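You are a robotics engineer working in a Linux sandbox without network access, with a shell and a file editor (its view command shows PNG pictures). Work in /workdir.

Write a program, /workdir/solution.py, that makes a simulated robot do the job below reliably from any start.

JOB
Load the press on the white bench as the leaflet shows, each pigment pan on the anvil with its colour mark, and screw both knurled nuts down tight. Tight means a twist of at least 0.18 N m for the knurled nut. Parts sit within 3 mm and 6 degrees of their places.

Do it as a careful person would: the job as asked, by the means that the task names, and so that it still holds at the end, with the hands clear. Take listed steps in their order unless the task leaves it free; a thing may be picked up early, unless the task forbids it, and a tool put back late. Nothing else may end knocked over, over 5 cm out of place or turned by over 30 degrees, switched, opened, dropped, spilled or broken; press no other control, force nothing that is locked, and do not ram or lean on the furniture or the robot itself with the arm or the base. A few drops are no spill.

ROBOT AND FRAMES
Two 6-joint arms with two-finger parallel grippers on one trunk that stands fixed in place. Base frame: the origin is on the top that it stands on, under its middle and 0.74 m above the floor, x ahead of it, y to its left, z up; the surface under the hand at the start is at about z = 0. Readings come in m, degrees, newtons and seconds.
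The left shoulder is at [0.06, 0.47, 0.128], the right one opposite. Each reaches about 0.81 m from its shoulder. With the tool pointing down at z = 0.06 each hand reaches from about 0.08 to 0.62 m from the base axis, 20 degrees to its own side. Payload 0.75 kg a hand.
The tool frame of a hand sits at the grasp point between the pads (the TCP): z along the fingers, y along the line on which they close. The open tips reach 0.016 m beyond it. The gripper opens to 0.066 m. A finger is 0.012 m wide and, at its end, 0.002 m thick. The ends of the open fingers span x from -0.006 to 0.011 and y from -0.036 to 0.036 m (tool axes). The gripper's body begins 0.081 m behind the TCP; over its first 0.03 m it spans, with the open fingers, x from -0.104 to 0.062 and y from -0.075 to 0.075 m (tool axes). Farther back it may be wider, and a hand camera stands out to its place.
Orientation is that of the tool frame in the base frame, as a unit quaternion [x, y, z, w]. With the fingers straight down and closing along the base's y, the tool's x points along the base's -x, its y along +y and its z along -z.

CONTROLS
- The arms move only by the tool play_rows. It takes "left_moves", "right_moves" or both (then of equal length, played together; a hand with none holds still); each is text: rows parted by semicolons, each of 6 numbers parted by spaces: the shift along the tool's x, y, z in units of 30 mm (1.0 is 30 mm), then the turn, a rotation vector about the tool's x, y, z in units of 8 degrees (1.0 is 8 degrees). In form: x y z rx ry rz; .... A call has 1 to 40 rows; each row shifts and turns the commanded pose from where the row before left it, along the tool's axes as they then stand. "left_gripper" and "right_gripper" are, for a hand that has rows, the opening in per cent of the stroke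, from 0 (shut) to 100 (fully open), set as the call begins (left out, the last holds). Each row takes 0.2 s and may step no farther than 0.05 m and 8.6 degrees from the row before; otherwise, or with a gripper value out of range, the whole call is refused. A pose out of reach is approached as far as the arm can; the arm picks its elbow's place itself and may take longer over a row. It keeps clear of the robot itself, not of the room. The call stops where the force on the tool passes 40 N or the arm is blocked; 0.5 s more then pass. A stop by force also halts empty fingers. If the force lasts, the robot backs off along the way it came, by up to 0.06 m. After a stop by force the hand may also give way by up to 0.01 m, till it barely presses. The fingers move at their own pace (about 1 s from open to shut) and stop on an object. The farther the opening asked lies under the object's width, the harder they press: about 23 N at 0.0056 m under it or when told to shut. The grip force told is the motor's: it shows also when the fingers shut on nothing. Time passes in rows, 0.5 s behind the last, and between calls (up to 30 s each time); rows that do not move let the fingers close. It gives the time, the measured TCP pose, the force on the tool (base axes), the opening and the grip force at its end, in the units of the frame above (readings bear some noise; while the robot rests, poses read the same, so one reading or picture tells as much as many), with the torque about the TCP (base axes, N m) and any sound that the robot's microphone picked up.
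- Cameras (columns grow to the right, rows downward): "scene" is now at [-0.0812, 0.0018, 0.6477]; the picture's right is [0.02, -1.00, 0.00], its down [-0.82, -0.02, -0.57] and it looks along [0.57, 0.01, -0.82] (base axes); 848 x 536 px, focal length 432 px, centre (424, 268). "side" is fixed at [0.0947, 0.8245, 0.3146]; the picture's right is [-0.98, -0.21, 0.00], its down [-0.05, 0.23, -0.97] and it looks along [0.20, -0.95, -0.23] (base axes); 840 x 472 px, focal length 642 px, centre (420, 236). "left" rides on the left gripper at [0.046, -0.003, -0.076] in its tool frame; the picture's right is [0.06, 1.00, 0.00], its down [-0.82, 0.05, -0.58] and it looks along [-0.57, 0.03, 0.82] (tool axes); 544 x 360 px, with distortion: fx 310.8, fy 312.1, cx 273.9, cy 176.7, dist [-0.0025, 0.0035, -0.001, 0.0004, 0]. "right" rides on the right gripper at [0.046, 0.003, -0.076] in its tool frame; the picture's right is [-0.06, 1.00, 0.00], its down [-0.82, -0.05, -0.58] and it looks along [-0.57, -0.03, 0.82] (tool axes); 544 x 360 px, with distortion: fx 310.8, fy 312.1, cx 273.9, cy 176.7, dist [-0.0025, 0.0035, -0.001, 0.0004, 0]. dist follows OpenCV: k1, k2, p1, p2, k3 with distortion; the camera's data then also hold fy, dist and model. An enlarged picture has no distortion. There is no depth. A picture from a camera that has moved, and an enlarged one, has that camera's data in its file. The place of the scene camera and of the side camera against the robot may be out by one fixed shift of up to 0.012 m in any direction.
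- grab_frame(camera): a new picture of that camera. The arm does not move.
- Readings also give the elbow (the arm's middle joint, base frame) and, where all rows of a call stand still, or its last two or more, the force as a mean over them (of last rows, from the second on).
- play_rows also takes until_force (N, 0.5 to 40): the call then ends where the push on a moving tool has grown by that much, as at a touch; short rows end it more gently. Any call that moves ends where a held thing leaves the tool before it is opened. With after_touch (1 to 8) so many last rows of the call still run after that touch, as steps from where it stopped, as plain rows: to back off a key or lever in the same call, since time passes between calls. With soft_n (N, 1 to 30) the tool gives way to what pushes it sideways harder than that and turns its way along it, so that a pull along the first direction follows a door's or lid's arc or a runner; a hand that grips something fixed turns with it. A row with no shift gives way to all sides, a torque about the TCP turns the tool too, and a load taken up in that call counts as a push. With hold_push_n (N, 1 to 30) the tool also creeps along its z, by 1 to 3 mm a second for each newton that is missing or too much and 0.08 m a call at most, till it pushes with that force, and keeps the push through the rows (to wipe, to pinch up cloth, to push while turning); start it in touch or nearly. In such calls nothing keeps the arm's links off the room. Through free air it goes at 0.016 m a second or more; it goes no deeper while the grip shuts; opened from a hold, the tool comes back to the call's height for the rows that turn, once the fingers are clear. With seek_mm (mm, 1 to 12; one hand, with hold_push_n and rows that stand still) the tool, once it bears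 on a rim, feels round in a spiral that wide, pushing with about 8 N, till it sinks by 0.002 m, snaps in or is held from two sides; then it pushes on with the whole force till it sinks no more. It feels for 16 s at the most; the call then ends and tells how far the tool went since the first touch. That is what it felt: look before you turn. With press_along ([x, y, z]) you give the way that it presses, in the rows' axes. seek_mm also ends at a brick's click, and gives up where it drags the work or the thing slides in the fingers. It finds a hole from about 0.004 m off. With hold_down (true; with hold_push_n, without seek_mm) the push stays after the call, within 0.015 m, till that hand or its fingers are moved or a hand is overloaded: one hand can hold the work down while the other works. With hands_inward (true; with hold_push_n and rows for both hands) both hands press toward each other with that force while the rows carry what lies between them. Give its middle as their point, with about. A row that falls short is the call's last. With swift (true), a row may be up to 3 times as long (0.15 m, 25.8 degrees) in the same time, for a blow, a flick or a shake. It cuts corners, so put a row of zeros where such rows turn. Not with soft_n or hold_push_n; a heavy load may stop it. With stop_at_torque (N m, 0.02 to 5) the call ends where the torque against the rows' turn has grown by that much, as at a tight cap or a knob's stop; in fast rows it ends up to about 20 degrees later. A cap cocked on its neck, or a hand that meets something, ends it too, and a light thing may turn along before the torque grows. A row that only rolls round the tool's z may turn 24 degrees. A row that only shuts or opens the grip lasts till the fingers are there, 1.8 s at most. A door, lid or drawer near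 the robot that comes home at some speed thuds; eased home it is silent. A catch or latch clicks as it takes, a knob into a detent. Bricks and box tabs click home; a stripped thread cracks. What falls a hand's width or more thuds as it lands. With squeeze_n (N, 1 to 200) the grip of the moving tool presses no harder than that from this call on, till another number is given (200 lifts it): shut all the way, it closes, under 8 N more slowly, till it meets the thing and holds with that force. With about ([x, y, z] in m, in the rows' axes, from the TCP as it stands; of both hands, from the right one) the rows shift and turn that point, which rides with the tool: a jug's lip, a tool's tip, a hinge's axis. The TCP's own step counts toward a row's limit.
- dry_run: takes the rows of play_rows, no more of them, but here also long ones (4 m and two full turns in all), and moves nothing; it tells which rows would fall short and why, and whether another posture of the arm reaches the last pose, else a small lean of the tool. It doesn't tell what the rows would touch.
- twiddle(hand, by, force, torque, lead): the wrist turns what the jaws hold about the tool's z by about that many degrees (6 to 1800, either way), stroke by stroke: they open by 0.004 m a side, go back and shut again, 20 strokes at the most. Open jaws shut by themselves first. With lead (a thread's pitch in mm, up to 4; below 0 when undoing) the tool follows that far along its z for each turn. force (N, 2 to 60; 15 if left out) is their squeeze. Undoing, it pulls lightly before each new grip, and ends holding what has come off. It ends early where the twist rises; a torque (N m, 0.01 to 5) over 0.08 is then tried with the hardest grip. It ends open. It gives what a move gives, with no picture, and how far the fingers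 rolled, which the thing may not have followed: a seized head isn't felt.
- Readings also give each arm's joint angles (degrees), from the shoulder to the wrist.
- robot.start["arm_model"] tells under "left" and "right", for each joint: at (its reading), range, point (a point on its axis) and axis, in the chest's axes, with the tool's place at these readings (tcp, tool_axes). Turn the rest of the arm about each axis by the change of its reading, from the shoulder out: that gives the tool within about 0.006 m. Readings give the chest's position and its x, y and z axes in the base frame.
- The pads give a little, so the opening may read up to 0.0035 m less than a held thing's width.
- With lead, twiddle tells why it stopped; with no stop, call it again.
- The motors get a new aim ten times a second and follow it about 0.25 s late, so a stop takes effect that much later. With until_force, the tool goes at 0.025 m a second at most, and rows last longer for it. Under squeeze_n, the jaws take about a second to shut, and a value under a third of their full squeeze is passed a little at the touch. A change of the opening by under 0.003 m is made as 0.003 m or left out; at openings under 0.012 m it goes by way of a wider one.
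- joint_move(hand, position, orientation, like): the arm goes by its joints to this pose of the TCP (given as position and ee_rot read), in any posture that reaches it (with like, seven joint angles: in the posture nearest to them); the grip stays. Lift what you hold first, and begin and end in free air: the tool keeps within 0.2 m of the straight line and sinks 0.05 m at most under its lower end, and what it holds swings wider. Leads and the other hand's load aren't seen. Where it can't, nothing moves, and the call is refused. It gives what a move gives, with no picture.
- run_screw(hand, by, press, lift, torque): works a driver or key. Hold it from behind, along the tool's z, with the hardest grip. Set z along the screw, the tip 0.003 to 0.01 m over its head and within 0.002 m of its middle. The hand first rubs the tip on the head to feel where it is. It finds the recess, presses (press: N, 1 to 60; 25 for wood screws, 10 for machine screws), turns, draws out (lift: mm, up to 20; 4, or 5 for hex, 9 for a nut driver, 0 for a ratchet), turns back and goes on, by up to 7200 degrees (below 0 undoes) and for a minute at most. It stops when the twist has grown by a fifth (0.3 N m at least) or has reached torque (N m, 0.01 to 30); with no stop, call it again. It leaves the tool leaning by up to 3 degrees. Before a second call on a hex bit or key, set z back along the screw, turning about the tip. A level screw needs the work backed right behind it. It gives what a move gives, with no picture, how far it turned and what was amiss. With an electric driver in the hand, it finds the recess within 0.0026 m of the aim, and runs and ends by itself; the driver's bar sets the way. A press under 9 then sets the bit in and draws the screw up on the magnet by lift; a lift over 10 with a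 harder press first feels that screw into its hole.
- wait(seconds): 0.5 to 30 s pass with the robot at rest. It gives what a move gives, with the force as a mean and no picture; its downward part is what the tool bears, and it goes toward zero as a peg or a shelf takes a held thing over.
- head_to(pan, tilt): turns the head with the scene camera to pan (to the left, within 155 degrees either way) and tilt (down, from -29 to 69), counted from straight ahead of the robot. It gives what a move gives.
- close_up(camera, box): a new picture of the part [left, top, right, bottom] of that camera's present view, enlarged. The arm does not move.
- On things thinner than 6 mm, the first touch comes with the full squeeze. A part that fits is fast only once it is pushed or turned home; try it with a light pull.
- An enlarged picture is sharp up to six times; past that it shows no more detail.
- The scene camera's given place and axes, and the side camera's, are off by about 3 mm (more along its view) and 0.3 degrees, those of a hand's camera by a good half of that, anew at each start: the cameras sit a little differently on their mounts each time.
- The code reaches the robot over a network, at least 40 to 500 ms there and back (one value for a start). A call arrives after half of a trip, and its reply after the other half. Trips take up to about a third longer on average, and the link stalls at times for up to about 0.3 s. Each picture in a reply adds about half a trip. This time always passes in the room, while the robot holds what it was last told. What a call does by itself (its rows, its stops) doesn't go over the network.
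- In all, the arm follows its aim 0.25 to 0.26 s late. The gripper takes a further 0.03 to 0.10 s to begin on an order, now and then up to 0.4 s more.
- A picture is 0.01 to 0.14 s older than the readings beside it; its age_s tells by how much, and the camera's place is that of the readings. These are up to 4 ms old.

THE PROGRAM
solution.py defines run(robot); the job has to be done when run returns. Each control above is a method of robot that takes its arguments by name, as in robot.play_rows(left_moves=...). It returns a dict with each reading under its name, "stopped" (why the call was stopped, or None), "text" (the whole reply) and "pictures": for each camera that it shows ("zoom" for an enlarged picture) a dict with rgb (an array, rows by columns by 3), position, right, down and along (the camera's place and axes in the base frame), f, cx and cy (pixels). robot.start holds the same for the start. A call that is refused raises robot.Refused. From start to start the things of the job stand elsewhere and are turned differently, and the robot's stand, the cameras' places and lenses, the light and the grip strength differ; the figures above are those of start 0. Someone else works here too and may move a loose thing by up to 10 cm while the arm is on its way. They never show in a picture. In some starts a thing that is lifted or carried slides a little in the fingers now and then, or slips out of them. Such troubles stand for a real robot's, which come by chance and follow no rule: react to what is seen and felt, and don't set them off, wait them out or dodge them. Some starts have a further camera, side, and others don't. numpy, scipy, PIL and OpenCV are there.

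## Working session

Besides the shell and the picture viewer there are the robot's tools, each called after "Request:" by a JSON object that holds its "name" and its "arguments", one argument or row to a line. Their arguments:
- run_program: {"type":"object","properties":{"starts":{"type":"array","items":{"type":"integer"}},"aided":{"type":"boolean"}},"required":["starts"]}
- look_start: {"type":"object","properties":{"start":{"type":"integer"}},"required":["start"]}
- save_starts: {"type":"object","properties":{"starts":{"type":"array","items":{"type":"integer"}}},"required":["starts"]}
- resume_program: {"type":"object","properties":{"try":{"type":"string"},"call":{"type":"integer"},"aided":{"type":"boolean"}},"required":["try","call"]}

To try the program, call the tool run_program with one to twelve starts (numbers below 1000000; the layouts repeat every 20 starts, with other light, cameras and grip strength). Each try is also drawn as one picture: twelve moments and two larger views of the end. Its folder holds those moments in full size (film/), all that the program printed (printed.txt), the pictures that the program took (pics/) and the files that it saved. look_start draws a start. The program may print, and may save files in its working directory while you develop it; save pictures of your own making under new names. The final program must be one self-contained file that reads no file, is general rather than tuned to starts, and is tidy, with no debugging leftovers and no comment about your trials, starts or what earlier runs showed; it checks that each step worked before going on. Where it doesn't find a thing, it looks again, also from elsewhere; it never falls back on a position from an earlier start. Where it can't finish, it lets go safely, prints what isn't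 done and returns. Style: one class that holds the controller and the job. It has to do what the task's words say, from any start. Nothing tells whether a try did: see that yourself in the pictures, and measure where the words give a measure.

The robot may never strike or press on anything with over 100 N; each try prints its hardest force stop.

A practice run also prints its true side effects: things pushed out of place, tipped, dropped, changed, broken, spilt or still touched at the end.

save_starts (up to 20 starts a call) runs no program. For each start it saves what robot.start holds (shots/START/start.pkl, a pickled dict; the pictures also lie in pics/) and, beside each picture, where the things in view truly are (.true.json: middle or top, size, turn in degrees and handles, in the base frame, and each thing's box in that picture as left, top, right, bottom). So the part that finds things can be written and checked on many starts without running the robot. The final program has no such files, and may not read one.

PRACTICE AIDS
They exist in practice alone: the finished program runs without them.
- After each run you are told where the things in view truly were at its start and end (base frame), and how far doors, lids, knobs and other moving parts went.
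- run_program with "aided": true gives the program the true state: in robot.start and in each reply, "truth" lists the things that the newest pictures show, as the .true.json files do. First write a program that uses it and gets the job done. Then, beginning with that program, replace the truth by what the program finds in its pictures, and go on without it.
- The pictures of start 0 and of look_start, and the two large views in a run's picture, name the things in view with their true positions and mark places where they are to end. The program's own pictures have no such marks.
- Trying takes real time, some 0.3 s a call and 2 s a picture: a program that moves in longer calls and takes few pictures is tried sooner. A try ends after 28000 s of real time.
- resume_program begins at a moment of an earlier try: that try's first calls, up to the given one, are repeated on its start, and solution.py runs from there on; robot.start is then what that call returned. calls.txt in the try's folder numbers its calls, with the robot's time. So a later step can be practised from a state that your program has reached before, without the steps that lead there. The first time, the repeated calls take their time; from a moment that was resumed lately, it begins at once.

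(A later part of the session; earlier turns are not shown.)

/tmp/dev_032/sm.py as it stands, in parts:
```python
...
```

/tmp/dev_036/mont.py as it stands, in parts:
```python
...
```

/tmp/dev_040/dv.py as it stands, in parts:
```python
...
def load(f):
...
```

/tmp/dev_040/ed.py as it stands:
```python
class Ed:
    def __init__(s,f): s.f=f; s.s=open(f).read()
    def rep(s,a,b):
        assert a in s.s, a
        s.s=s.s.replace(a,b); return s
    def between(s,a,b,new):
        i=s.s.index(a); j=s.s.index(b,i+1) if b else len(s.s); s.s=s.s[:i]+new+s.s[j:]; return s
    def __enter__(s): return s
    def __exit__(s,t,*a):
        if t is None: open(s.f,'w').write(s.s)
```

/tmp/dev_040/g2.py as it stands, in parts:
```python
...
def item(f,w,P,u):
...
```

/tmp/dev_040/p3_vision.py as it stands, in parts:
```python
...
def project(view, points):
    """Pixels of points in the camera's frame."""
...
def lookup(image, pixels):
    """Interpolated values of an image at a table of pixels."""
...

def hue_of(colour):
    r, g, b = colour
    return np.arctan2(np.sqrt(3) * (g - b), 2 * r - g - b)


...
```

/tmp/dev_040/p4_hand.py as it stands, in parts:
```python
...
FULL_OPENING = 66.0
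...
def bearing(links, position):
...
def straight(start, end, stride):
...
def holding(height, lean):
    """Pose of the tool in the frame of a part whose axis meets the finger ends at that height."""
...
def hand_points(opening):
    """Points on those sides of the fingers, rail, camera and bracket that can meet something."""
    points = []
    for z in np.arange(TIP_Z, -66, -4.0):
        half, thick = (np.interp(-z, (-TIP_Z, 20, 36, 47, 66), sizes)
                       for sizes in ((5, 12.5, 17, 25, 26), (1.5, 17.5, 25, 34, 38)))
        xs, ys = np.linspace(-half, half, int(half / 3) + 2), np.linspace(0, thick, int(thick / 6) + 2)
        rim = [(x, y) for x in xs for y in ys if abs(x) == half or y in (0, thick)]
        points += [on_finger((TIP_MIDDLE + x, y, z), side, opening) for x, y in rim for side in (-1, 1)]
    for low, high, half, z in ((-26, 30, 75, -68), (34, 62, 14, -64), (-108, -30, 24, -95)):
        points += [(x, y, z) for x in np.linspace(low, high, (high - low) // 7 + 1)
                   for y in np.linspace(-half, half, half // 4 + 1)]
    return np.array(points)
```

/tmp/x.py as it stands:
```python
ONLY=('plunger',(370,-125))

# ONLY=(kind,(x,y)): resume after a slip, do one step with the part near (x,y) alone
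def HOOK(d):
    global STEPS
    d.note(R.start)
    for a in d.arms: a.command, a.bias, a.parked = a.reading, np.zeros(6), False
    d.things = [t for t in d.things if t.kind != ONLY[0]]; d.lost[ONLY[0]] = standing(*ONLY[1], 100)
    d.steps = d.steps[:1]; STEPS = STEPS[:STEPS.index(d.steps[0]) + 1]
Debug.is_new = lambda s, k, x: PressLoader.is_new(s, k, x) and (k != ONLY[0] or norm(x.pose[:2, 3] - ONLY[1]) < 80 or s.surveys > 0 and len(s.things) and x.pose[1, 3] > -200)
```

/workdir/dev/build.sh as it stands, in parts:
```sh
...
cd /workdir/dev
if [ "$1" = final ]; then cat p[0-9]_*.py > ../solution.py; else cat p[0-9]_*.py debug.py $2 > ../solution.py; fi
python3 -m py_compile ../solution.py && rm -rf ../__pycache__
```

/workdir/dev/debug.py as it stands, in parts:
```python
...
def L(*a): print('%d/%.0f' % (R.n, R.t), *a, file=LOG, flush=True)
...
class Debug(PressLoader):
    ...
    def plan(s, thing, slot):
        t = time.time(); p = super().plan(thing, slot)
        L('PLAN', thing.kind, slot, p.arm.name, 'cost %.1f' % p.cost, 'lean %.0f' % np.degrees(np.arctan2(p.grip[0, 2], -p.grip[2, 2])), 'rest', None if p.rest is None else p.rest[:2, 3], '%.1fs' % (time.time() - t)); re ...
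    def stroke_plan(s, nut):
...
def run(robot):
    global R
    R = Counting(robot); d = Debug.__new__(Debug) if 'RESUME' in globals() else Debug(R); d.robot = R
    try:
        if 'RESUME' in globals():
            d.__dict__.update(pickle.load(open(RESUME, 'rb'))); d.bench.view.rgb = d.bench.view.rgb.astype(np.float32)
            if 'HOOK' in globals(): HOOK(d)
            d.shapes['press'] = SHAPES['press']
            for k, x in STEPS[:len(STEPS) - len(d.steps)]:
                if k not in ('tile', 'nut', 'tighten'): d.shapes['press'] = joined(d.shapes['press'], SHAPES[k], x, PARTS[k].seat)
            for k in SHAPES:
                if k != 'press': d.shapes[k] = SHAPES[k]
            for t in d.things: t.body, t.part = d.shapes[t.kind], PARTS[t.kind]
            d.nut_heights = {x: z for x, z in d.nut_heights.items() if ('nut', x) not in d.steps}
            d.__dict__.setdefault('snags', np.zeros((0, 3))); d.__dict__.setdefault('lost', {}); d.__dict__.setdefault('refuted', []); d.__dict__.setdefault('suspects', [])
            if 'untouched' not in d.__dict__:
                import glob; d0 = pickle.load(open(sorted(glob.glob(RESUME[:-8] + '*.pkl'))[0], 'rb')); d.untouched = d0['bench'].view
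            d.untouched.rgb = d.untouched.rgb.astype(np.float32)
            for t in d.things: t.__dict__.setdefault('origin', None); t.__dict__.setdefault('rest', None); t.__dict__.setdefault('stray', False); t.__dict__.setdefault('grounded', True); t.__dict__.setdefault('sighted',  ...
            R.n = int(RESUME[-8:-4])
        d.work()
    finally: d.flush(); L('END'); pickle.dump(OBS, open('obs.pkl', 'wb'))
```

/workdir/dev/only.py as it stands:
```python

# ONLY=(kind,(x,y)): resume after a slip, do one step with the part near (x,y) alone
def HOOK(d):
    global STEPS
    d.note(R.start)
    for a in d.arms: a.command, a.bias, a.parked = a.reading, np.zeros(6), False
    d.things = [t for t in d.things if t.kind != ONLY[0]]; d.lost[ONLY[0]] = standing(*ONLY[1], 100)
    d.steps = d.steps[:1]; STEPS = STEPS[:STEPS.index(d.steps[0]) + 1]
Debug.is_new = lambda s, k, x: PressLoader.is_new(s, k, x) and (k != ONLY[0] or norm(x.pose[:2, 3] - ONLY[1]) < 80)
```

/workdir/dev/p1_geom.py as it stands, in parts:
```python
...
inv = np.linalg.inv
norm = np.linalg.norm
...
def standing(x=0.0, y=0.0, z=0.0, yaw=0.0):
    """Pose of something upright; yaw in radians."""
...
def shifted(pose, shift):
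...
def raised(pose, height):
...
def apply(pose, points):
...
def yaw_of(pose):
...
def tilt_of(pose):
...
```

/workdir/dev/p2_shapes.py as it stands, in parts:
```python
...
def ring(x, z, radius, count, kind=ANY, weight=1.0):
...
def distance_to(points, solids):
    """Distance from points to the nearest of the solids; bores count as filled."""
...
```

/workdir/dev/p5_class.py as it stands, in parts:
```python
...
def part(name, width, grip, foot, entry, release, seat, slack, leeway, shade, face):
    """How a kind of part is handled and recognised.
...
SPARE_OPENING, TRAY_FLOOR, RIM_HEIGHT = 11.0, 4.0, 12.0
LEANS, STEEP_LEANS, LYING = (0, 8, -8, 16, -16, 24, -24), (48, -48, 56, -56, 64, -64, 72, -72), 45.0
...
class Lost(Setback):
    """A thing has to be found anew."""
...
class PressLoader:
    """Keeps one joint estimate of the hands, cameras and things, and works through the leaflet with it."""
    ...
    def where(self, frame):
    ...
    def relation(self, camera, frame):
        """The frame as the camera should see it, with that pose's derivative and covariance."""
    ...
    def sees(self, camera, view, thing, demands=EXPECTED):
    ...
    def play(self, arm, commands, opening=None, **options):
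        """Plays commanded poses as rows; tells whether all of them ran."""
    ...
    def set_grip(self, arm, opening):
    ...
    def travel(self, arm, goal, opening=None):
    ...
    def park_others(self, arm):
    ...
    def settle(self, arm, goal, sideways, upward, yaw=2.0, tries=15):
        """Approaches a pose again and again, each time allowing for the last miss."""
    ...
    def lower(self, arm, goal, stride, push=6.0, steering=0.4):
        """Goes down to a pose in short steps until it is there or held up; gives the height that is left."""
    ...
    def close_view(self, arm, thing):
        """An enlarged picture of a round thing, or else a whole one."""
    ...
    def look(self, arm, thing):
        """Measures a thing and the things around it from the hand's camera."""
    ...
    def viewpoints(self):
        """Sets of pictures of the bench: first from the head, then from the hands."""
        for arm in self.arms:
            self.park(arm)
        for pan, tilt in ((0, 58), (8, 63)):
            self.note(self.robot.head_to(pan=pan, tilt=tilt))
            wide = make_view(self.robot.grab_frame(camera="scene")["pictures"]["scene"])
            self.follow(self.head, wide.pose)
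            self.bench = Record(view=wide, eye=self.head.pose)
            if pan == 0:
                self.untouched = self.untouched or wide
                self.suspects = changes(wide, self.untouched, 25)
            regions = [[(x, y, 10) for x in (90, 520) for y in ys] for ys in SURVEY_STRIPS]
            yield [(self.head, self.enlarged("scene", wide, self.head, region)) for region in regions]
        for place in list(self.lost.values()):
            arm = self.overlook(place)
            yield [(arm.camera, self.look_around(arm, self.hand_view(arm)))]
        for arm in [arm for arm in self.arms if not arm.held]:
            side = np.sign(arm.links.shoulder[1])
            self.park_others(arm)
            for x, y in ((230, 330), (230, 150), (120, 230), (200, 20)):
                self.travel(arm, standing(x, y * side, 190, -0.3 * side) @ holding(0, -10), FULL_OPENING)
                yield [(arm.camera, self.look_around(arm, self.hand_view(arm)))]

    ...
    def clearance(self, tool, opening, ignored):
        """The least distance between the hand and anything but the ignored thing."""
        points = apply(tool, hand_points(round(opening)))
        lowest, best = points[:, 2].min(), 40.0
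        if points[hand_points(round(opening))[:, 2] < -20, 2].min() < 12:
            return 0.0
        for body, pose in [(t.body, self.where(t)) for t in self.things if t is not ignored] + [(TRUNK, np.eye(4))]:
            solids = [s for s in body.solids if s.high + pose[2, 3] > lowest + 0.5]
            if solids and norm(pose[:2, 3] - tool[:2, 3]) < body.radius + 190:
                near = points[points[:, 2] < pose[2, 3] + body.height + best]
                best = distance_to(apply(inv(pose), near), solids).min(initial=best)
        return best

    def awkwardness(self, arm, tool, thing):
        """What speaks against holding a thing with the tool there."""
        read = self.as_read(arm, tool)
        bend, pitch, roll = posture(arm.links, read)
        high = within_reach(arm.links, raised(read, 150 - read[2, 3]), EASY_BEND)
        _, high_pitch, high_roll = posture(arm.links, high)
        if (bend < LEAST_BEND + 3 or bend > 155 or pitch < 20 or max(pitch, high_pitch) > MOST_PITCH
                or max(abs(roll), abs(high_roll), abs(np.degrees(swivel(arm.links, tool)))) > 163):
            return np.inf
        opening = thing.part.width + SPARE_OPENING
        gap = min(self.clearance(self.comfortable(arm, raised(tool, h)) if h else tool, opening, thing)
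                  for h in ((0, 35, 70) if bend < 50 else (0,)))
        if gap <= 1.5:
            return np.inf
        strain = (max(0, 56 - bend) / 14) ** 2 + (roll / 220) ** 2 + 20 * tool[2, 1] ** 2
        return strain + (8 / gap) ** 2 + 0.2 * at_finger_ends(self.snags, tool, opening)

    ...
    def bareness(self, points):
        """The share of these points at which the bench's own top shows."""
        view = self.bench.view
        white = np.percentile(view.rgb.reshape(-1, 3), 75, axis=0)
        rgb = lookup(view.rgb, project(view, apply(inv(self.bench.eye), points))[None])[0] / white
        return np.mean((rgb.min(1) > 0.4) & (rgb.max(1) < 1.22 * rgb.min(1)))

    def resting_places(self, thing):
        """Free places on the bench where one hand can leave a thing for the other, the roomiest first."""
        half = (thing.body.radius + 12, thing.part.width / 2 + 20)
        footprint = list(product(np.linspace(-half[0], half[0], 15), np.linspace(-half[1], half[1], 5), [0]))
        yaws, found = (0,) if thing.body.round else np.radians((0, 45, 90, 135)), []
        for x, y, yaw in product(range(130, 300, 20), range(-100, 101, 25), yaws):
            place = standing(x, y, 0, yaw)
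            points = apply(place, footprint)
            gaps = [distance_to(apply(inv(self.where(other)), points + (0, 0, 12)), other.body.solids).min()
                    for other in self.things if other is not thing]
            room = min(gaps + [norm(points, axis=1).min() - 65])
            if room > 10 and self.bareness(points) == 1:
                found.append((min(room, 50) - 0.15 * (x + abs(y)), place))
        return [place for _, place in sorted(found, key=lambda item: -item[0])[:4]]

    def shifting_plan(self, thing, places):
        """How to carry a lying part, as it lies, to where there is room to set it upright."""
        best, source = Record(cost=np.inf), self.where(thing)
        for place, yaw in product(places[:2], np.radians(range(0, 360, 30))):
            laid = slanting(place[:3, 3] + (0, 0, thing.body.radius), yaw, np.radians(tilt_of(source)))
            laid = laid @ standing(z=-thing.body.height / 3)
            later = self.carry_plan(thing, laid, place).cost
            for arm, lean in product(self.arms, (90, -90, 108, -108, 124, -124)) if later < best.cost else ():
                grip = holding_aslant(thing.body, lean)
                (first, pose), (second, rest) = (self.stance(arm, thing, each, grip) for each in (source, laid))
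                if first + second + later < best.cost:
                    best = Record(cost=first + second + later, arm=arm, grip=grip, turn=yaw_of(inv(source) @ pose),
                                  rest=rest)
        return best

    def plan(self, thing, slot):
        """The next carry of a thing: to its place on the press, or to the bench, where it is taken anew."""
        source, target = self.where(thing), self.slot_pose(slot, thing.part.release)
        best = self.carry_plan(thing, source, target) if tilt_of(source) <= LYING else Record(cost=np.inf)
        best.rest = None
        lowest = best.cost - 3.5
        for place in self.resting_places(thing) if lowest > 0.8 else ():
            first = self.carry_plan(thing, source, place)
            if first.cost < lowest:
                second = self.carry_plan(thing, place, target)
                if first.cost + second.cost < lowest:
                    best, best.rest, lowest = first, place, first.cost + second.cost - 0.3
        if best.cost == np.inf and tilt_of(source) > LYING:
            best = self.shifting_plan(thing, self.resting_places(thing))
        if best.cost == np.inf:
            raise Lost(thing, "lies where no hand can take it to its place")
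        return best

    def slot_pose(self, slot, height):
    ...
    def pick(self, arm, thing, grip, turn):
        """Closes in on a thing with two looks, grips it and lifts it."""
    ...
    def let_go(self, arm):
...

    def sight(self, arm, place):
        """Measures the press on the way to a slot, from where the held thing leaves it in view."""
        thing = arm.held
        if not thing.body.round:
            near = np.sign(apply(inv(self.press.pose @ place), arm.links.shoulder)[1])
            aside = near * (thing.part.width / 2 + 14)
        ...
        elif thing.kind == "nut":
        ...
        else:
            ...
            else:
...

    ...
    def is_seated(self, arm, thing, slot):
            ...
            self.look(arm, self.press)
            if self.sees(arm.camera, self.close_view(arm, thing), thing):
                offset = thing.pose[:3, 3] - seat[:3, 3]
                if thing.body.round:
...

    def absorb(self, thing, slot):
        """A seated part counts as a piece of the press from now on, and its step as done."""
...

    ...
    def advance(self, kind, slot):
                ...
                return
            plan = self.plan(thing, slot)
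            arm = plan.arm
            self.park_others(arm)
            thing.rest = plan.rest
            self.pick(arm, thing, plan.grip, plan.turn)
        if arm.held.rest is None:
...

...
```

View /tmp/m.png

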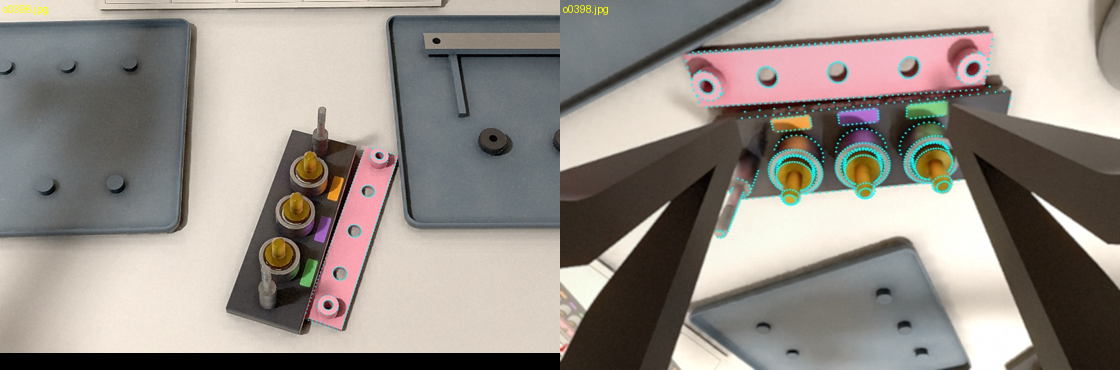

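```bash
cd /workdir/dev; python3 sm.py ../runs/036_start30 52 60 'see pan|SEATED|PLAN' | cut -c1-130; python3 mont.py /tmp/m.png 2 420 ../runs/036_start30/o0055.jpg
```

```text
55/130 see pan ok 0.80/30/1z [1. 0.3 -1.6 -0.2 -0.5 -0.] sd [1.6 1.5 1.6 3. 3. 1.]
55/130 SEATED pan True [0.6 0.3 -1.1] tilt 0.5
55/130 PLAN pan 0.0 left cost 1.7 lean 16 rest None 0.1s
58/143 see pan ok 0.86/84/2 [5.6 -0.9 1.4 -3.2 -0.9 0.] sd [6.6 6.7 5.1 2.5 2.5 4.]
58/143 see pan ok 0.88/83/2 [2.2 -0.3 2.2 -0.2 -0.3 1.3] sd [2.4 1.8 2.7 1.4 1.2 3.3]
```

View /tmp/m.png

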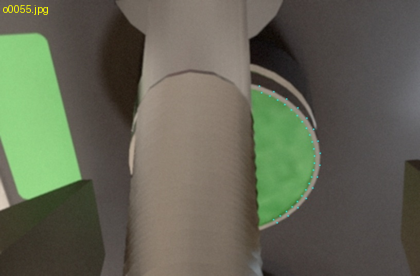

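```bash
cd /workdir/dev; cat > /tmp/e.py <<'E'
from ed import Ed
with Ed('p3_vision.py') as e:
    e.rep('''def hue_of(colour):''','''def is_coloured(view, pose, points):
    """Whether a fair share of some points of a shape show a strong colour."""
    rgb = lookup(view.rgb, project(view, apply(pose, points))[None])[0]
    return np.mean(np.ptp(rgb, axis=1) > 0.36 * (rgb.max(1) + 25)) > 0.25


def hue_of(colour):''')
with Ed('p5_class.py') as e:
    e.rep('''            if self.sees(arm.camera, self.close_view(arm, thing), thing):
                offset =''','''            view = self.close_view(arm, thing)
            if self.sees(arm.camera, view, thing) and self.is_itself(arm, view, thing):
                offset =''')
    e.rep('''    def absorb(self, thing, slot):''','''    def is_itself(self, arm, view, thing):
        """Anvil, pan, tile and plunger have the same outline, but every other one of them is coloured."""
        coloured = is_coloured(view, self.relation(arm.camera, thing)[0], thing.part.face)
        return coloured == {"pan": True, "tile": False, "plunger": True}.get(thing.kind, coloured)

    def absorb(self, thing, slot):''')
    e.between('''    def resting_places(self, thing):''','''    def shifting_plan(self''','''    def elbowroom(self, thing, place):
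        """Gaps from the room that a thing and the fingers need at a place to the other things, and its bareness."""
        half = (thing.body.radius + 12, thing.part.width / 2 + 20)
        points = apply(place, list(product(np.linspace(-half[0], half[0], 15), np.linspace(-half[1], half[1], 5), [0])))
        gaps = [distance_to(apply(inv(self.where(other)), points + (0, 0, 12)), other.body.solids)
                for other in self.things if other is not thing]
        return np.min(gaps + [norm(points, axis=1) - 65], axis=0), self.bareness(points)

    def resting_places(self, thing):
        """Free places on the bench where one hand can leave a thing for the other, the roomiest first."""
        yaws, found = (0,) if thing.body.round else np.radians((0, 45, 90, 135)), []
        for x, y, yaw in product(range(130, 300, 20), range(-100, 101, 25), yaws):
            place = standing(x, y, 0, yaw)
            gaps, bareness = self.elbowroom(thing, place)
            if gaps.min() > 10 and bareness == 1:
                found.append((min(gaps.min(), 50) - 0.15 * (x + abs(y)), place))
        return [place for _, place in sorted(found, key=lambda item: -item[0])[:4]]

''')
    e.rep('''        return np.mean((rgb.min(1) > 0.4) & (rgb.max(1) < 1.22 * rgb.min(1)))''','''        return np.mean((rgb.min(1) > 0.4) & (rgb.max(1) < 1.22 * rgb.min(1)))''')
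    e.rep('''        view = self.bench.view
        white = np.percentile(view.rgb.reshape(-1, 3), 75, axis=0)
        rgb = lookup(view.rgb, project(view, apply(inv(self.bench.eye), points))[None])[0] / white
''','''        view = self.bench.view
        rgb = lookup(view.rgb, project(view, apply(inv(self.bench.eye), points))[None])[0] / self.bench.white
''')
    e.rep('''Record(view=wide, eye=self.head.pose)''','''Record(view=wide, eye=self.head.pose, white=np.percentile(wide.rgb, 75, axis=(0, 1)))''')
    e.rep('''        if best.cost == np.inf:
            raise Lost(thing, "lies where no hand can take it to its place")
        return best
''','''        return best
''')
    e.rep('''    def awkwardness(self, arm, tool, thing):
        """What speaks against holding a thing with the tool there."""''','''    def awkwardness(self, arm, tool, thing, opening=None):
        """What speaks against holding or touching a thing with the tool there."""''')
    e.rep('''        opening = thing.part.width + SPARE_OPENING
        gap = min(''','''        opening = opening or thing.part.width + SPARE_OPENING
        gap = min(''')
    e.rep('''    def sight(self, arm, place):''','''    def draw_clear(self, thing):
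        """Bears on the top of a part that leaves no room for the fingers, and draws it to where there is more."""
        def openness(shift):
            gaps, bareness = self.elbowroom(thing, standing(*(place[:2, 3] + shift[:2]), 0, yaw_of(place)))
            return 3 * np.mean(np.clip(gaps, -2, 4)) / 6 + bareness - 0.003 * norm(shift)

        place, opening = self.where(thing), 3 if thing.body.round else 47
        turns, top = range(0, 360, 30) if thing.body.round else (90, 270), thing.part.face[0, 2]
        touches = [standing(yaw=np.radians(turn)) @ holding(top, lean) for turn in turns for lean in LEANS]
        cost, arm, touch = min(((self.awkwardness(arm, place @ touch, thing, opening) + touch[2, 0] ** 2, arm, touch)
                                for arm in self.arms for touch in touches), key=lambda item: item[0])
        if cost == np.inf or tilt_of(place) > LYING:
            raise Lost(thing, "lies where no hand can take it to its place")
        shift = max((point[:3] for far in (20, 30, 40) for point in ring(0, 0, far, 16)), key=openness)
        self.park_others(arm)
        self.travel(arm, raised(place @ touch, 50), FULL_OPENING)
        self.look(arm, thing)
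        self.set_grip(arm, opening)
        self.settle(arm, raised(self.where(thing) @ touch, 10), 2, 2)
        self.lower(arm, raised(self.where(thing) @ touch, -10), 2.5)
        self.play(arm, straight(arm.command, shifted(arm.command, shift), 4))
        raise Lost(thing, "had to be drawn clear")

    def sight(self, arm, place):''')
    e.rep('''            plan = self.plan(thing, slot)
            arm = plan.arm
''','''            plan = self.plan(thing, slot)
            if plan.cost == np.inf:
                self.draw_clear(thing)
            arm = plan.arm
''')
with Ed('debug.py') as e:
    e.rep('''        L('PLAN', thing.kind, slot, p.arm.name''','''        if p.cost == np.inf: L('NOTE no plan'); return p
        L('PLAN', thing.kind, slot, p.arm.name''')
    e.rep("            if 'HOOK' in globals(): HOOK(d)","            d.bench.white = np.percentile(d.bench.view.rgb, 75, axis=(0, 1))\n            if 'HOOK' in globals(): HOOK(d)")
E
PYTHONPATH=. python3 /tmp/e.py; ls ../runs/048_start45/state* | tail -1; (echo "ONLY=('plate',(214,-59))"; sed 's/< 80)/< 800)/' only.py) > /tmp/x.py; sh res.sh 048_start45 $(ls ../runs/048_start45/state* | tail -1 | grep -o '[1-9][0-9]*.pkl' | cut -d. -f1) /tmp/x.py
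```

```text
../runs/048_start45/state0379.pkl
```

Request:
{"name": "resume_program", "arguments": {
  "try": "runs/048_start45",
  "call": 389
}}

```text
start 45: the program ran to its end; ended at 996 s after 77 calls; force stops 0; side effects: none; picture: runs/049_start45/film.png
truly, at the start (base frame, m): three pan press middle [0.22, 0.0, 0.046], turned -17.0 degrees; pan of loose green pigment middle [0.266, 0.186, 0.015], turned -88.0 degrees; die collar middle [0.342, 0.332, 0.015], turned -88.0 degrees; pressing tile middle [0.422, 0.335, 0.014], turned -88.0 degrees; brass plunger middle [0.262, -0.19, 0.021], turned -90.0 degrees; pan of loose purple pigment middle [0.262, 0.33, 0.015], turned -88.0 degrees; die collar middle [0.344, 0.26, 0.015], turned -88.0 degrees; pressing tile middle [0.424, 0.263, 0.014], turned -88.0 degrees; brass plunger middle [0.262, -0.25, 0.021], turned -90.0 degrees; pan of loose orange pigment middle [0.264, 0.258, 0.015], turned -88.0 degrees; die collar middle [0.346, 0.188, 0.015], turned -88.0 degrees; pressing tile middle [0.426, 0.191, 0.014], turned -88.0 degrees; brass plunger middle [0.262, -0.31, 0.021], turned -90.0 degrees; guide plate middle [0.379, -0.25, 0.022], turned -90.0 degrees; pressure bar middle [0.447, -0.25, 0.018], turned -90.0 degrees; knurled nut middle [0.315, -0.21, 0.012], turned -90.0 degrees
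truly, at the end (base frame, m): three pan press middle [0.22, 0.0, 0.046], turned -17.0 degrees; pan of loose green pigment middle [0.174, 0.016, 0.024], turned -52.0 degrees; die collar middle [0.266, -0.014, 0.025], turned -76.0 degrees; pressing tile middle [0.267, -0.013, 0.029], turned -176.0 degrees; brass plunger middle [0.174, 0.015, 0.049], turned 11.0 degrees; pan of loose purple pigment middle [0.22, 0.0, 0.024], turned -75.0 degrees; die collar middle [0.221, 0.001, 0.025], turned -46.0 degrees; pressing tile middle [0.221, 0.0, 0.029], turned -90.0 degrees; brass plunger middle [0.221, 0.0, 0.049], turned -138.0 degrees; pan of loose orange pigment middle [0.266, -0.013, 0.024], turned -76.0 degrees; die collar middle [0.175, 0.015, 0.025], turned -41.0 degrees; pressing tile middle [0.175, 0.016, 0.029], turned -61.0 degrees; brass plunger middle [0.266, -0.014, 0.049], turned -138.0 degrees; guide plate middle [0.221, 0.0, 0.057], turned 163.0 degrees; pressure bar middle [0.446, -0.255, 0.018], turned -88.0 degrees; knurled nut middle [0.313, -0.218, 0.012], turned -89.0 degrees
The press is loaded and both nuts are tight.
```

```bash
cd /workdir/dev; python3 sm.py ../runs/049_start45 0 1999 'NOTE|SETBACK|PLAN|STEP|SEATED|found|!!' | cut -c1-150 | head -16; python3 sm.py ../runs/049_start45 385 425 ' pl |lower' | cut -c1-100 | head -20
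```

```text
379/0 STEP plate 0.0
386/830 NOTE found [('plate', [207, -62, 13], 0)]
389/854 NOTE lies plate [214. -63. 0.] tilt 1 on press [12. -58.] True
389/854 NOTE no plan
401/876 SETBACK the guide plate had to be drawn clear
408/886 NOTE found [('plate', [195, -80, 13], 0)]
411/910 NOTE lies plate [201. -81. 0.] tilt 1 on press [5. -79.] True
411/910 PLAN plate 0.0 right cost 5.1 lean 0 rest None 0.3s
455/989 SEATED plate True [0. -0.4 0.3] tilt 0.7
392/863 pl [213.8 -61.4 74.7] F [0.1 -0.2 3.4] w46.9
393/866 lower 2.5
394/867 pl [213.7 -61.6 33.] F [0.4 1.1 4.1] w46.9
395/868 pl [214.1 -61.8 29.9] F [-1.5 -0.4 3.8] w46.9
396/869 pl [214.2 -61.3 27.6] F [-0.5 -1.3 3.2] w46.9
397/871 pl [214.7 -60.3 25.4] F [0.2 1. 5.3] w46.9
398/872 pl [214.5 -61.2 23.2] F [1.1 1.4 7.] w46.9
399/873 pl [214.7 -60.6 23.] F [0.1 0.7 10.8] w46.9
400/874 pl [215.3 -59.4 23.] F [-1.2 0.4 14.2] w46.9
400/874 lower -> 10.3
418/930 pl [205.3 -82.5 18.] F [-1.8 -4.3 3.8] w34.9
```

```bash
cd /workdir/dev; python3 - <<'E'
from ed import Ed
with Ed('p5_class.py') as e:
    e.rep('''        if cost == np.inf or tilt_of(place) > LYING:''','''        if cost == np.inf or not thing.stray or tilt_of(place) > LYING:''')
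E
cat t17.py; python3 sm.py ../runs/040_start49 1430 1560 'NOTE|SETBACK|PLAN|STEP|SEATED' | cut -c1-120 | head -14; grep -n "scene" ../runs/040_start49/calls.txt | awk '$1 ~ /:(4|5|6|14[0-9][0-9]|15[0-9][0-9])/' | grep grab | cut -c1-30 | tr '\n' ' ' | cut -c1-400
```

```text
# crop of the scene zoom around a world point after a call: t17.py run:call:x:y ...
from rp import *
ims=[]
for a in sys.argv[1:]:
    run,n,x,y=a.split(':'); P=pictures('../runs/'+run); n=min(k for k in P if k>=int(n) and 'scene' in P[k]); best=None
    for k in (1,2,3):
        v=make_view(load(P[n+k])); u=project(v,apply(inv(v.pose),(float(x),float(y),10))); d=np.abs(u/v.size-.5).max()
        if best is None or d<best[0]: best=d,v,u
    im=cv2.resize(cv2.getRectSubPix(best[1].rgb.astype(np.uint8),(200,200),tuple(best[2])),None,fx=2,fy=2,interpolation=cv2.INTER_CUBIC); cv2.putText(im,a[4:],(3,14),0,0.5,(255,0,0),1); ims.append(im)
tile(ims,4,'/tmp/m.png')
1438/2966 SEATED bar True [-1.1 -0.4 -1.3] tilt 1.6
1438/2966 STEP nut -86.0
1438/2966 PLAN nut -86.0 right cost 0.6 lean 8 rest None 0.1s
1447/2992 NOTE drop nut [360. -51. 153.] on press [-14. 31.]
1451/2998 SETBACK the knurled nut has slipped out of the fingers
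1458/3004 NOTE found [('nut', [295, 53, 72], 109)]
1461/3024 NOTE lies nut [295. 53. 68.] tilt 106 on press [108. 13.] False
1461/3024 PLAN nut -86.0 left cost 9.8 lean -48 rest [150. 0.] 2.3s
1468/3041 SETBACK the knurled nut is not in sight
1475/3051 NOTE found [('nut', [302, 54, 61], 108)]
1478/3070 NOTE lies nut [296. 52. 65.] tilt 106 on press [107. 13.] False
1478/3070 PLAN nut -86.0 left cost 14.9 lean -48 rest [150. 0.] 2.1s
1481/3079 SETBACK the knurled nut is not in sight
1488/3088 NOTE found [('nut', [259, -135, 48], 107)]
```

```bash
cd /workdir/dev; cat > /tmp/e.py <<'E'
from ed import Ed
with Ed('p5_class.py') as e:
    e.rep('''    def sight(self, arm, place):''','''    def turn_over(self, thing):
        """Takes an overturned part aslant, tips it past its edge low over the bench and lets it fall over."""
        grip, source, best = holding(thing.part.grip + 1, -36), self.where(thing), Record(cost=np.inf)
        for arm, turn, place in product(self.arms, np.radians((-120, -90, -60, 60, 90, 120)), self.resting_places(thing)):
            heading = bearing(arm.links, source[:3, 3]) + turn
            tool = standing(*place[:2, 3], 56, bearing(arm.links, place[:3, 3]) + turn) @ holding(0, 78)
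            cost = (self.awkwardness(arm, standing(*source[:3, 3], heading) @ grip, thing)
                    + self.awkwardness(arm, tool, thing))
            if cost < best.cost:
                best = Record(cost=cost, arm=arm, turn=heading - yaw_of(source), tool=tool)
        if best.cost == np.inf:
            self.draw_clear(thing)
        self.park_others(best.arm)
        self.pick(best.arm, thing, grip, best.turn)
        self.travel(best.arm, best.tool)
        self.let_go(best.arm)
        raise Lost(thing, "had to be turned over")

    def sight(self, arm, place):''')
    e.rep('''< body.radius + 190:''','''< body.radius + 260:''')
with Ed('p4_hand.py') as e:
    e.rep('''on those sides of the fingers, rail, camera and bracket that''','''on those sides of the fingers, rail, camera, bracket and wrist that''')
    e.rep('''    return np.array(points)''','''    return np.vstack([points] + [ring(0, z, 45, 12)[:, :3] for z in range(-250, -110, 20)])''')
E
PYTHONPATH=. python3 /tmp/e.py; cat > t21.py <<'E'
from rp import *
for run,n in (('048_start41',None),('048_start45',None),('048_start51',None),('048_start47',None)):
    st=pickle.load(open(sorted(glob.glob('../runs/'+run+'/state*.pkl'))[0],'rb')); s=PressLoader.__new__(PressLoader); s.__dict__.update(st); s.bench.view.rgb=s.bench.view.rgb.astype(np.float32); s.bench.white=np.percentile(s.bench.view.rgb,75,axis=(0,1))
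    for t in [t for t in s.things if t.kind in('pan','nut')][1:3]:
        grip=holding(t.part.grip+1,-36); src=t.pose; pl=s.resting_places(t)
        for arm in s.arms:
            f=lambda c:'%4.1f'%c if c<99 else ' -- '
            print(run[4:],t.kind,arm.name[0],'pick',*[f(s.awkwardness(arm,standing(*src[:3,3],bearing(arm.links,src[:3,3])+a)@grip,t)) for a in np.radians((-120,-90,-60,60,90,120))],'| drop',*[f(min(s.awkwardness(arm,standing(*p[:2,3],56,bearing(arm.links,p[:3,3])+a)@holding(0,78),t) for p in pl)) for a in np.radians((-120,-90,-60,60,90,120))])
print(s.arms[0].links, [p[:2,3] for p in pl])
E
python3 t21.py; python3 - <<'E'
import pickle,glob
d=pickle.load(open(glob.glob('/workdir/shots/*/start.pkl')[0],'rb')); print(d['arm_model']['left']['range'], d['arm_model']['left']['at'])
E
```

```text
start41 pan l pick  0.1  0.1  0.1  0.1  0.1  0.2 | drop  --   0.5  0.5  --   --   -- 
start41 pan r pick  --   --   --   --   --   --  | drop  --   --   --   0.7  0.8  -- 
start41 nut l pick  --   --   --   --   --   --  | drop  --   0.5  0.5  --   --   -- 
start41 nut r pick  3.2  0.6  0.6  1.9  1.1  0.5 | drop  --   --   --   0.7  0.8  -- 
start45 pan l pick  0.1  0.1  0.1  0.1  0.2  0.1 | drop  --   4.9  0.9  --   --   -- 
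start45 pan r pick  --   --   --   --   --   --  | drop  --   --   0.6  0.6  0.5  -- 
start45 nut l pick  --   --   --   --   --   --  | drop  --   4.9  1.1  --   --   -- 
start45 nut r pick  0.9  0.7  0.4  --   0.9  1.3 | drop  --   --   0.6  0.6  0.5  -- 
start51 pan l pick  0.1  0.1  0.1  0.1  0.1  0.2 | drop  --   0.4  0.4  --   1.1  -- 
start51 pan r pick  --   --   --   --   --   --  | drop  --   0.9  --   0.4  0.8  -- 
start51 nut l pick  --   --   --   --   --   --  | drop  --   0.4  0.4  --   1.1  -- 
start51 nut r pick  0.5  0.9  0.4  2.9  1.3  0.7 | drop  --   0.9  --   0.4  0.8  -- 
start47 pan l pick  0.1  0.1  0.2  0.2  0.1  0.1 | drop  --   0.5  1.2  --   --   -- 
start47 pan r pick  --   --   --   --   --   --  | drop  --   --   --   0.4  0.4  -- 
start47 nut l pick  --   --   --   --   --   --  | drop  --   0.5  1.2  --   --   -- 
start47 nut r pick  0.4  0.7  0.4  1.5  0.4 25.6 | drop  --   --   --   0.4  0.4  -- 
namespace(shoulder=array([ 60. , 470.1, 128. ]), upper=np.float64(305.89339646353926), fore=np.float64(299.97228205285904), hand=np.float64(199.71702481260832)) [array([150.,   0.]), array([170.,   0.]), array([150., -25.]), array([150.,  25.])]
[[-175.0, 175.0], [-104.0, 70.0], [0.0, 0.0], [2.0, 178.0], [-175.0, 175.0], [-105.0, 126.0], [-175.0, 175.0]] [48.97, -2.72, 0.0, 76.73, -0.01, 106.76, 48.86]
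```

```bash
cd /workdir; wc -l dev/p*.py; ls runs | tail -20
```

```text
    93 dev/p1_geom.py
   216 dev/p2_shapes.py
   308 dev/p3_vision.py
   141 dev/p4_hand.py
  1198 dev/p5_class.py
     4 dev/p9_run.py
    16 dev/plot.py
  1976 total
041_start40
042_start40
043_start40
044_start49
045_start40
046_start49
047_start49
048_start41
048_start42
048_start43
048_start45
048_start47
048_start48
048_start50
048_start51
048_start52
048_start53
048_start54
048_start55
049_start45
```

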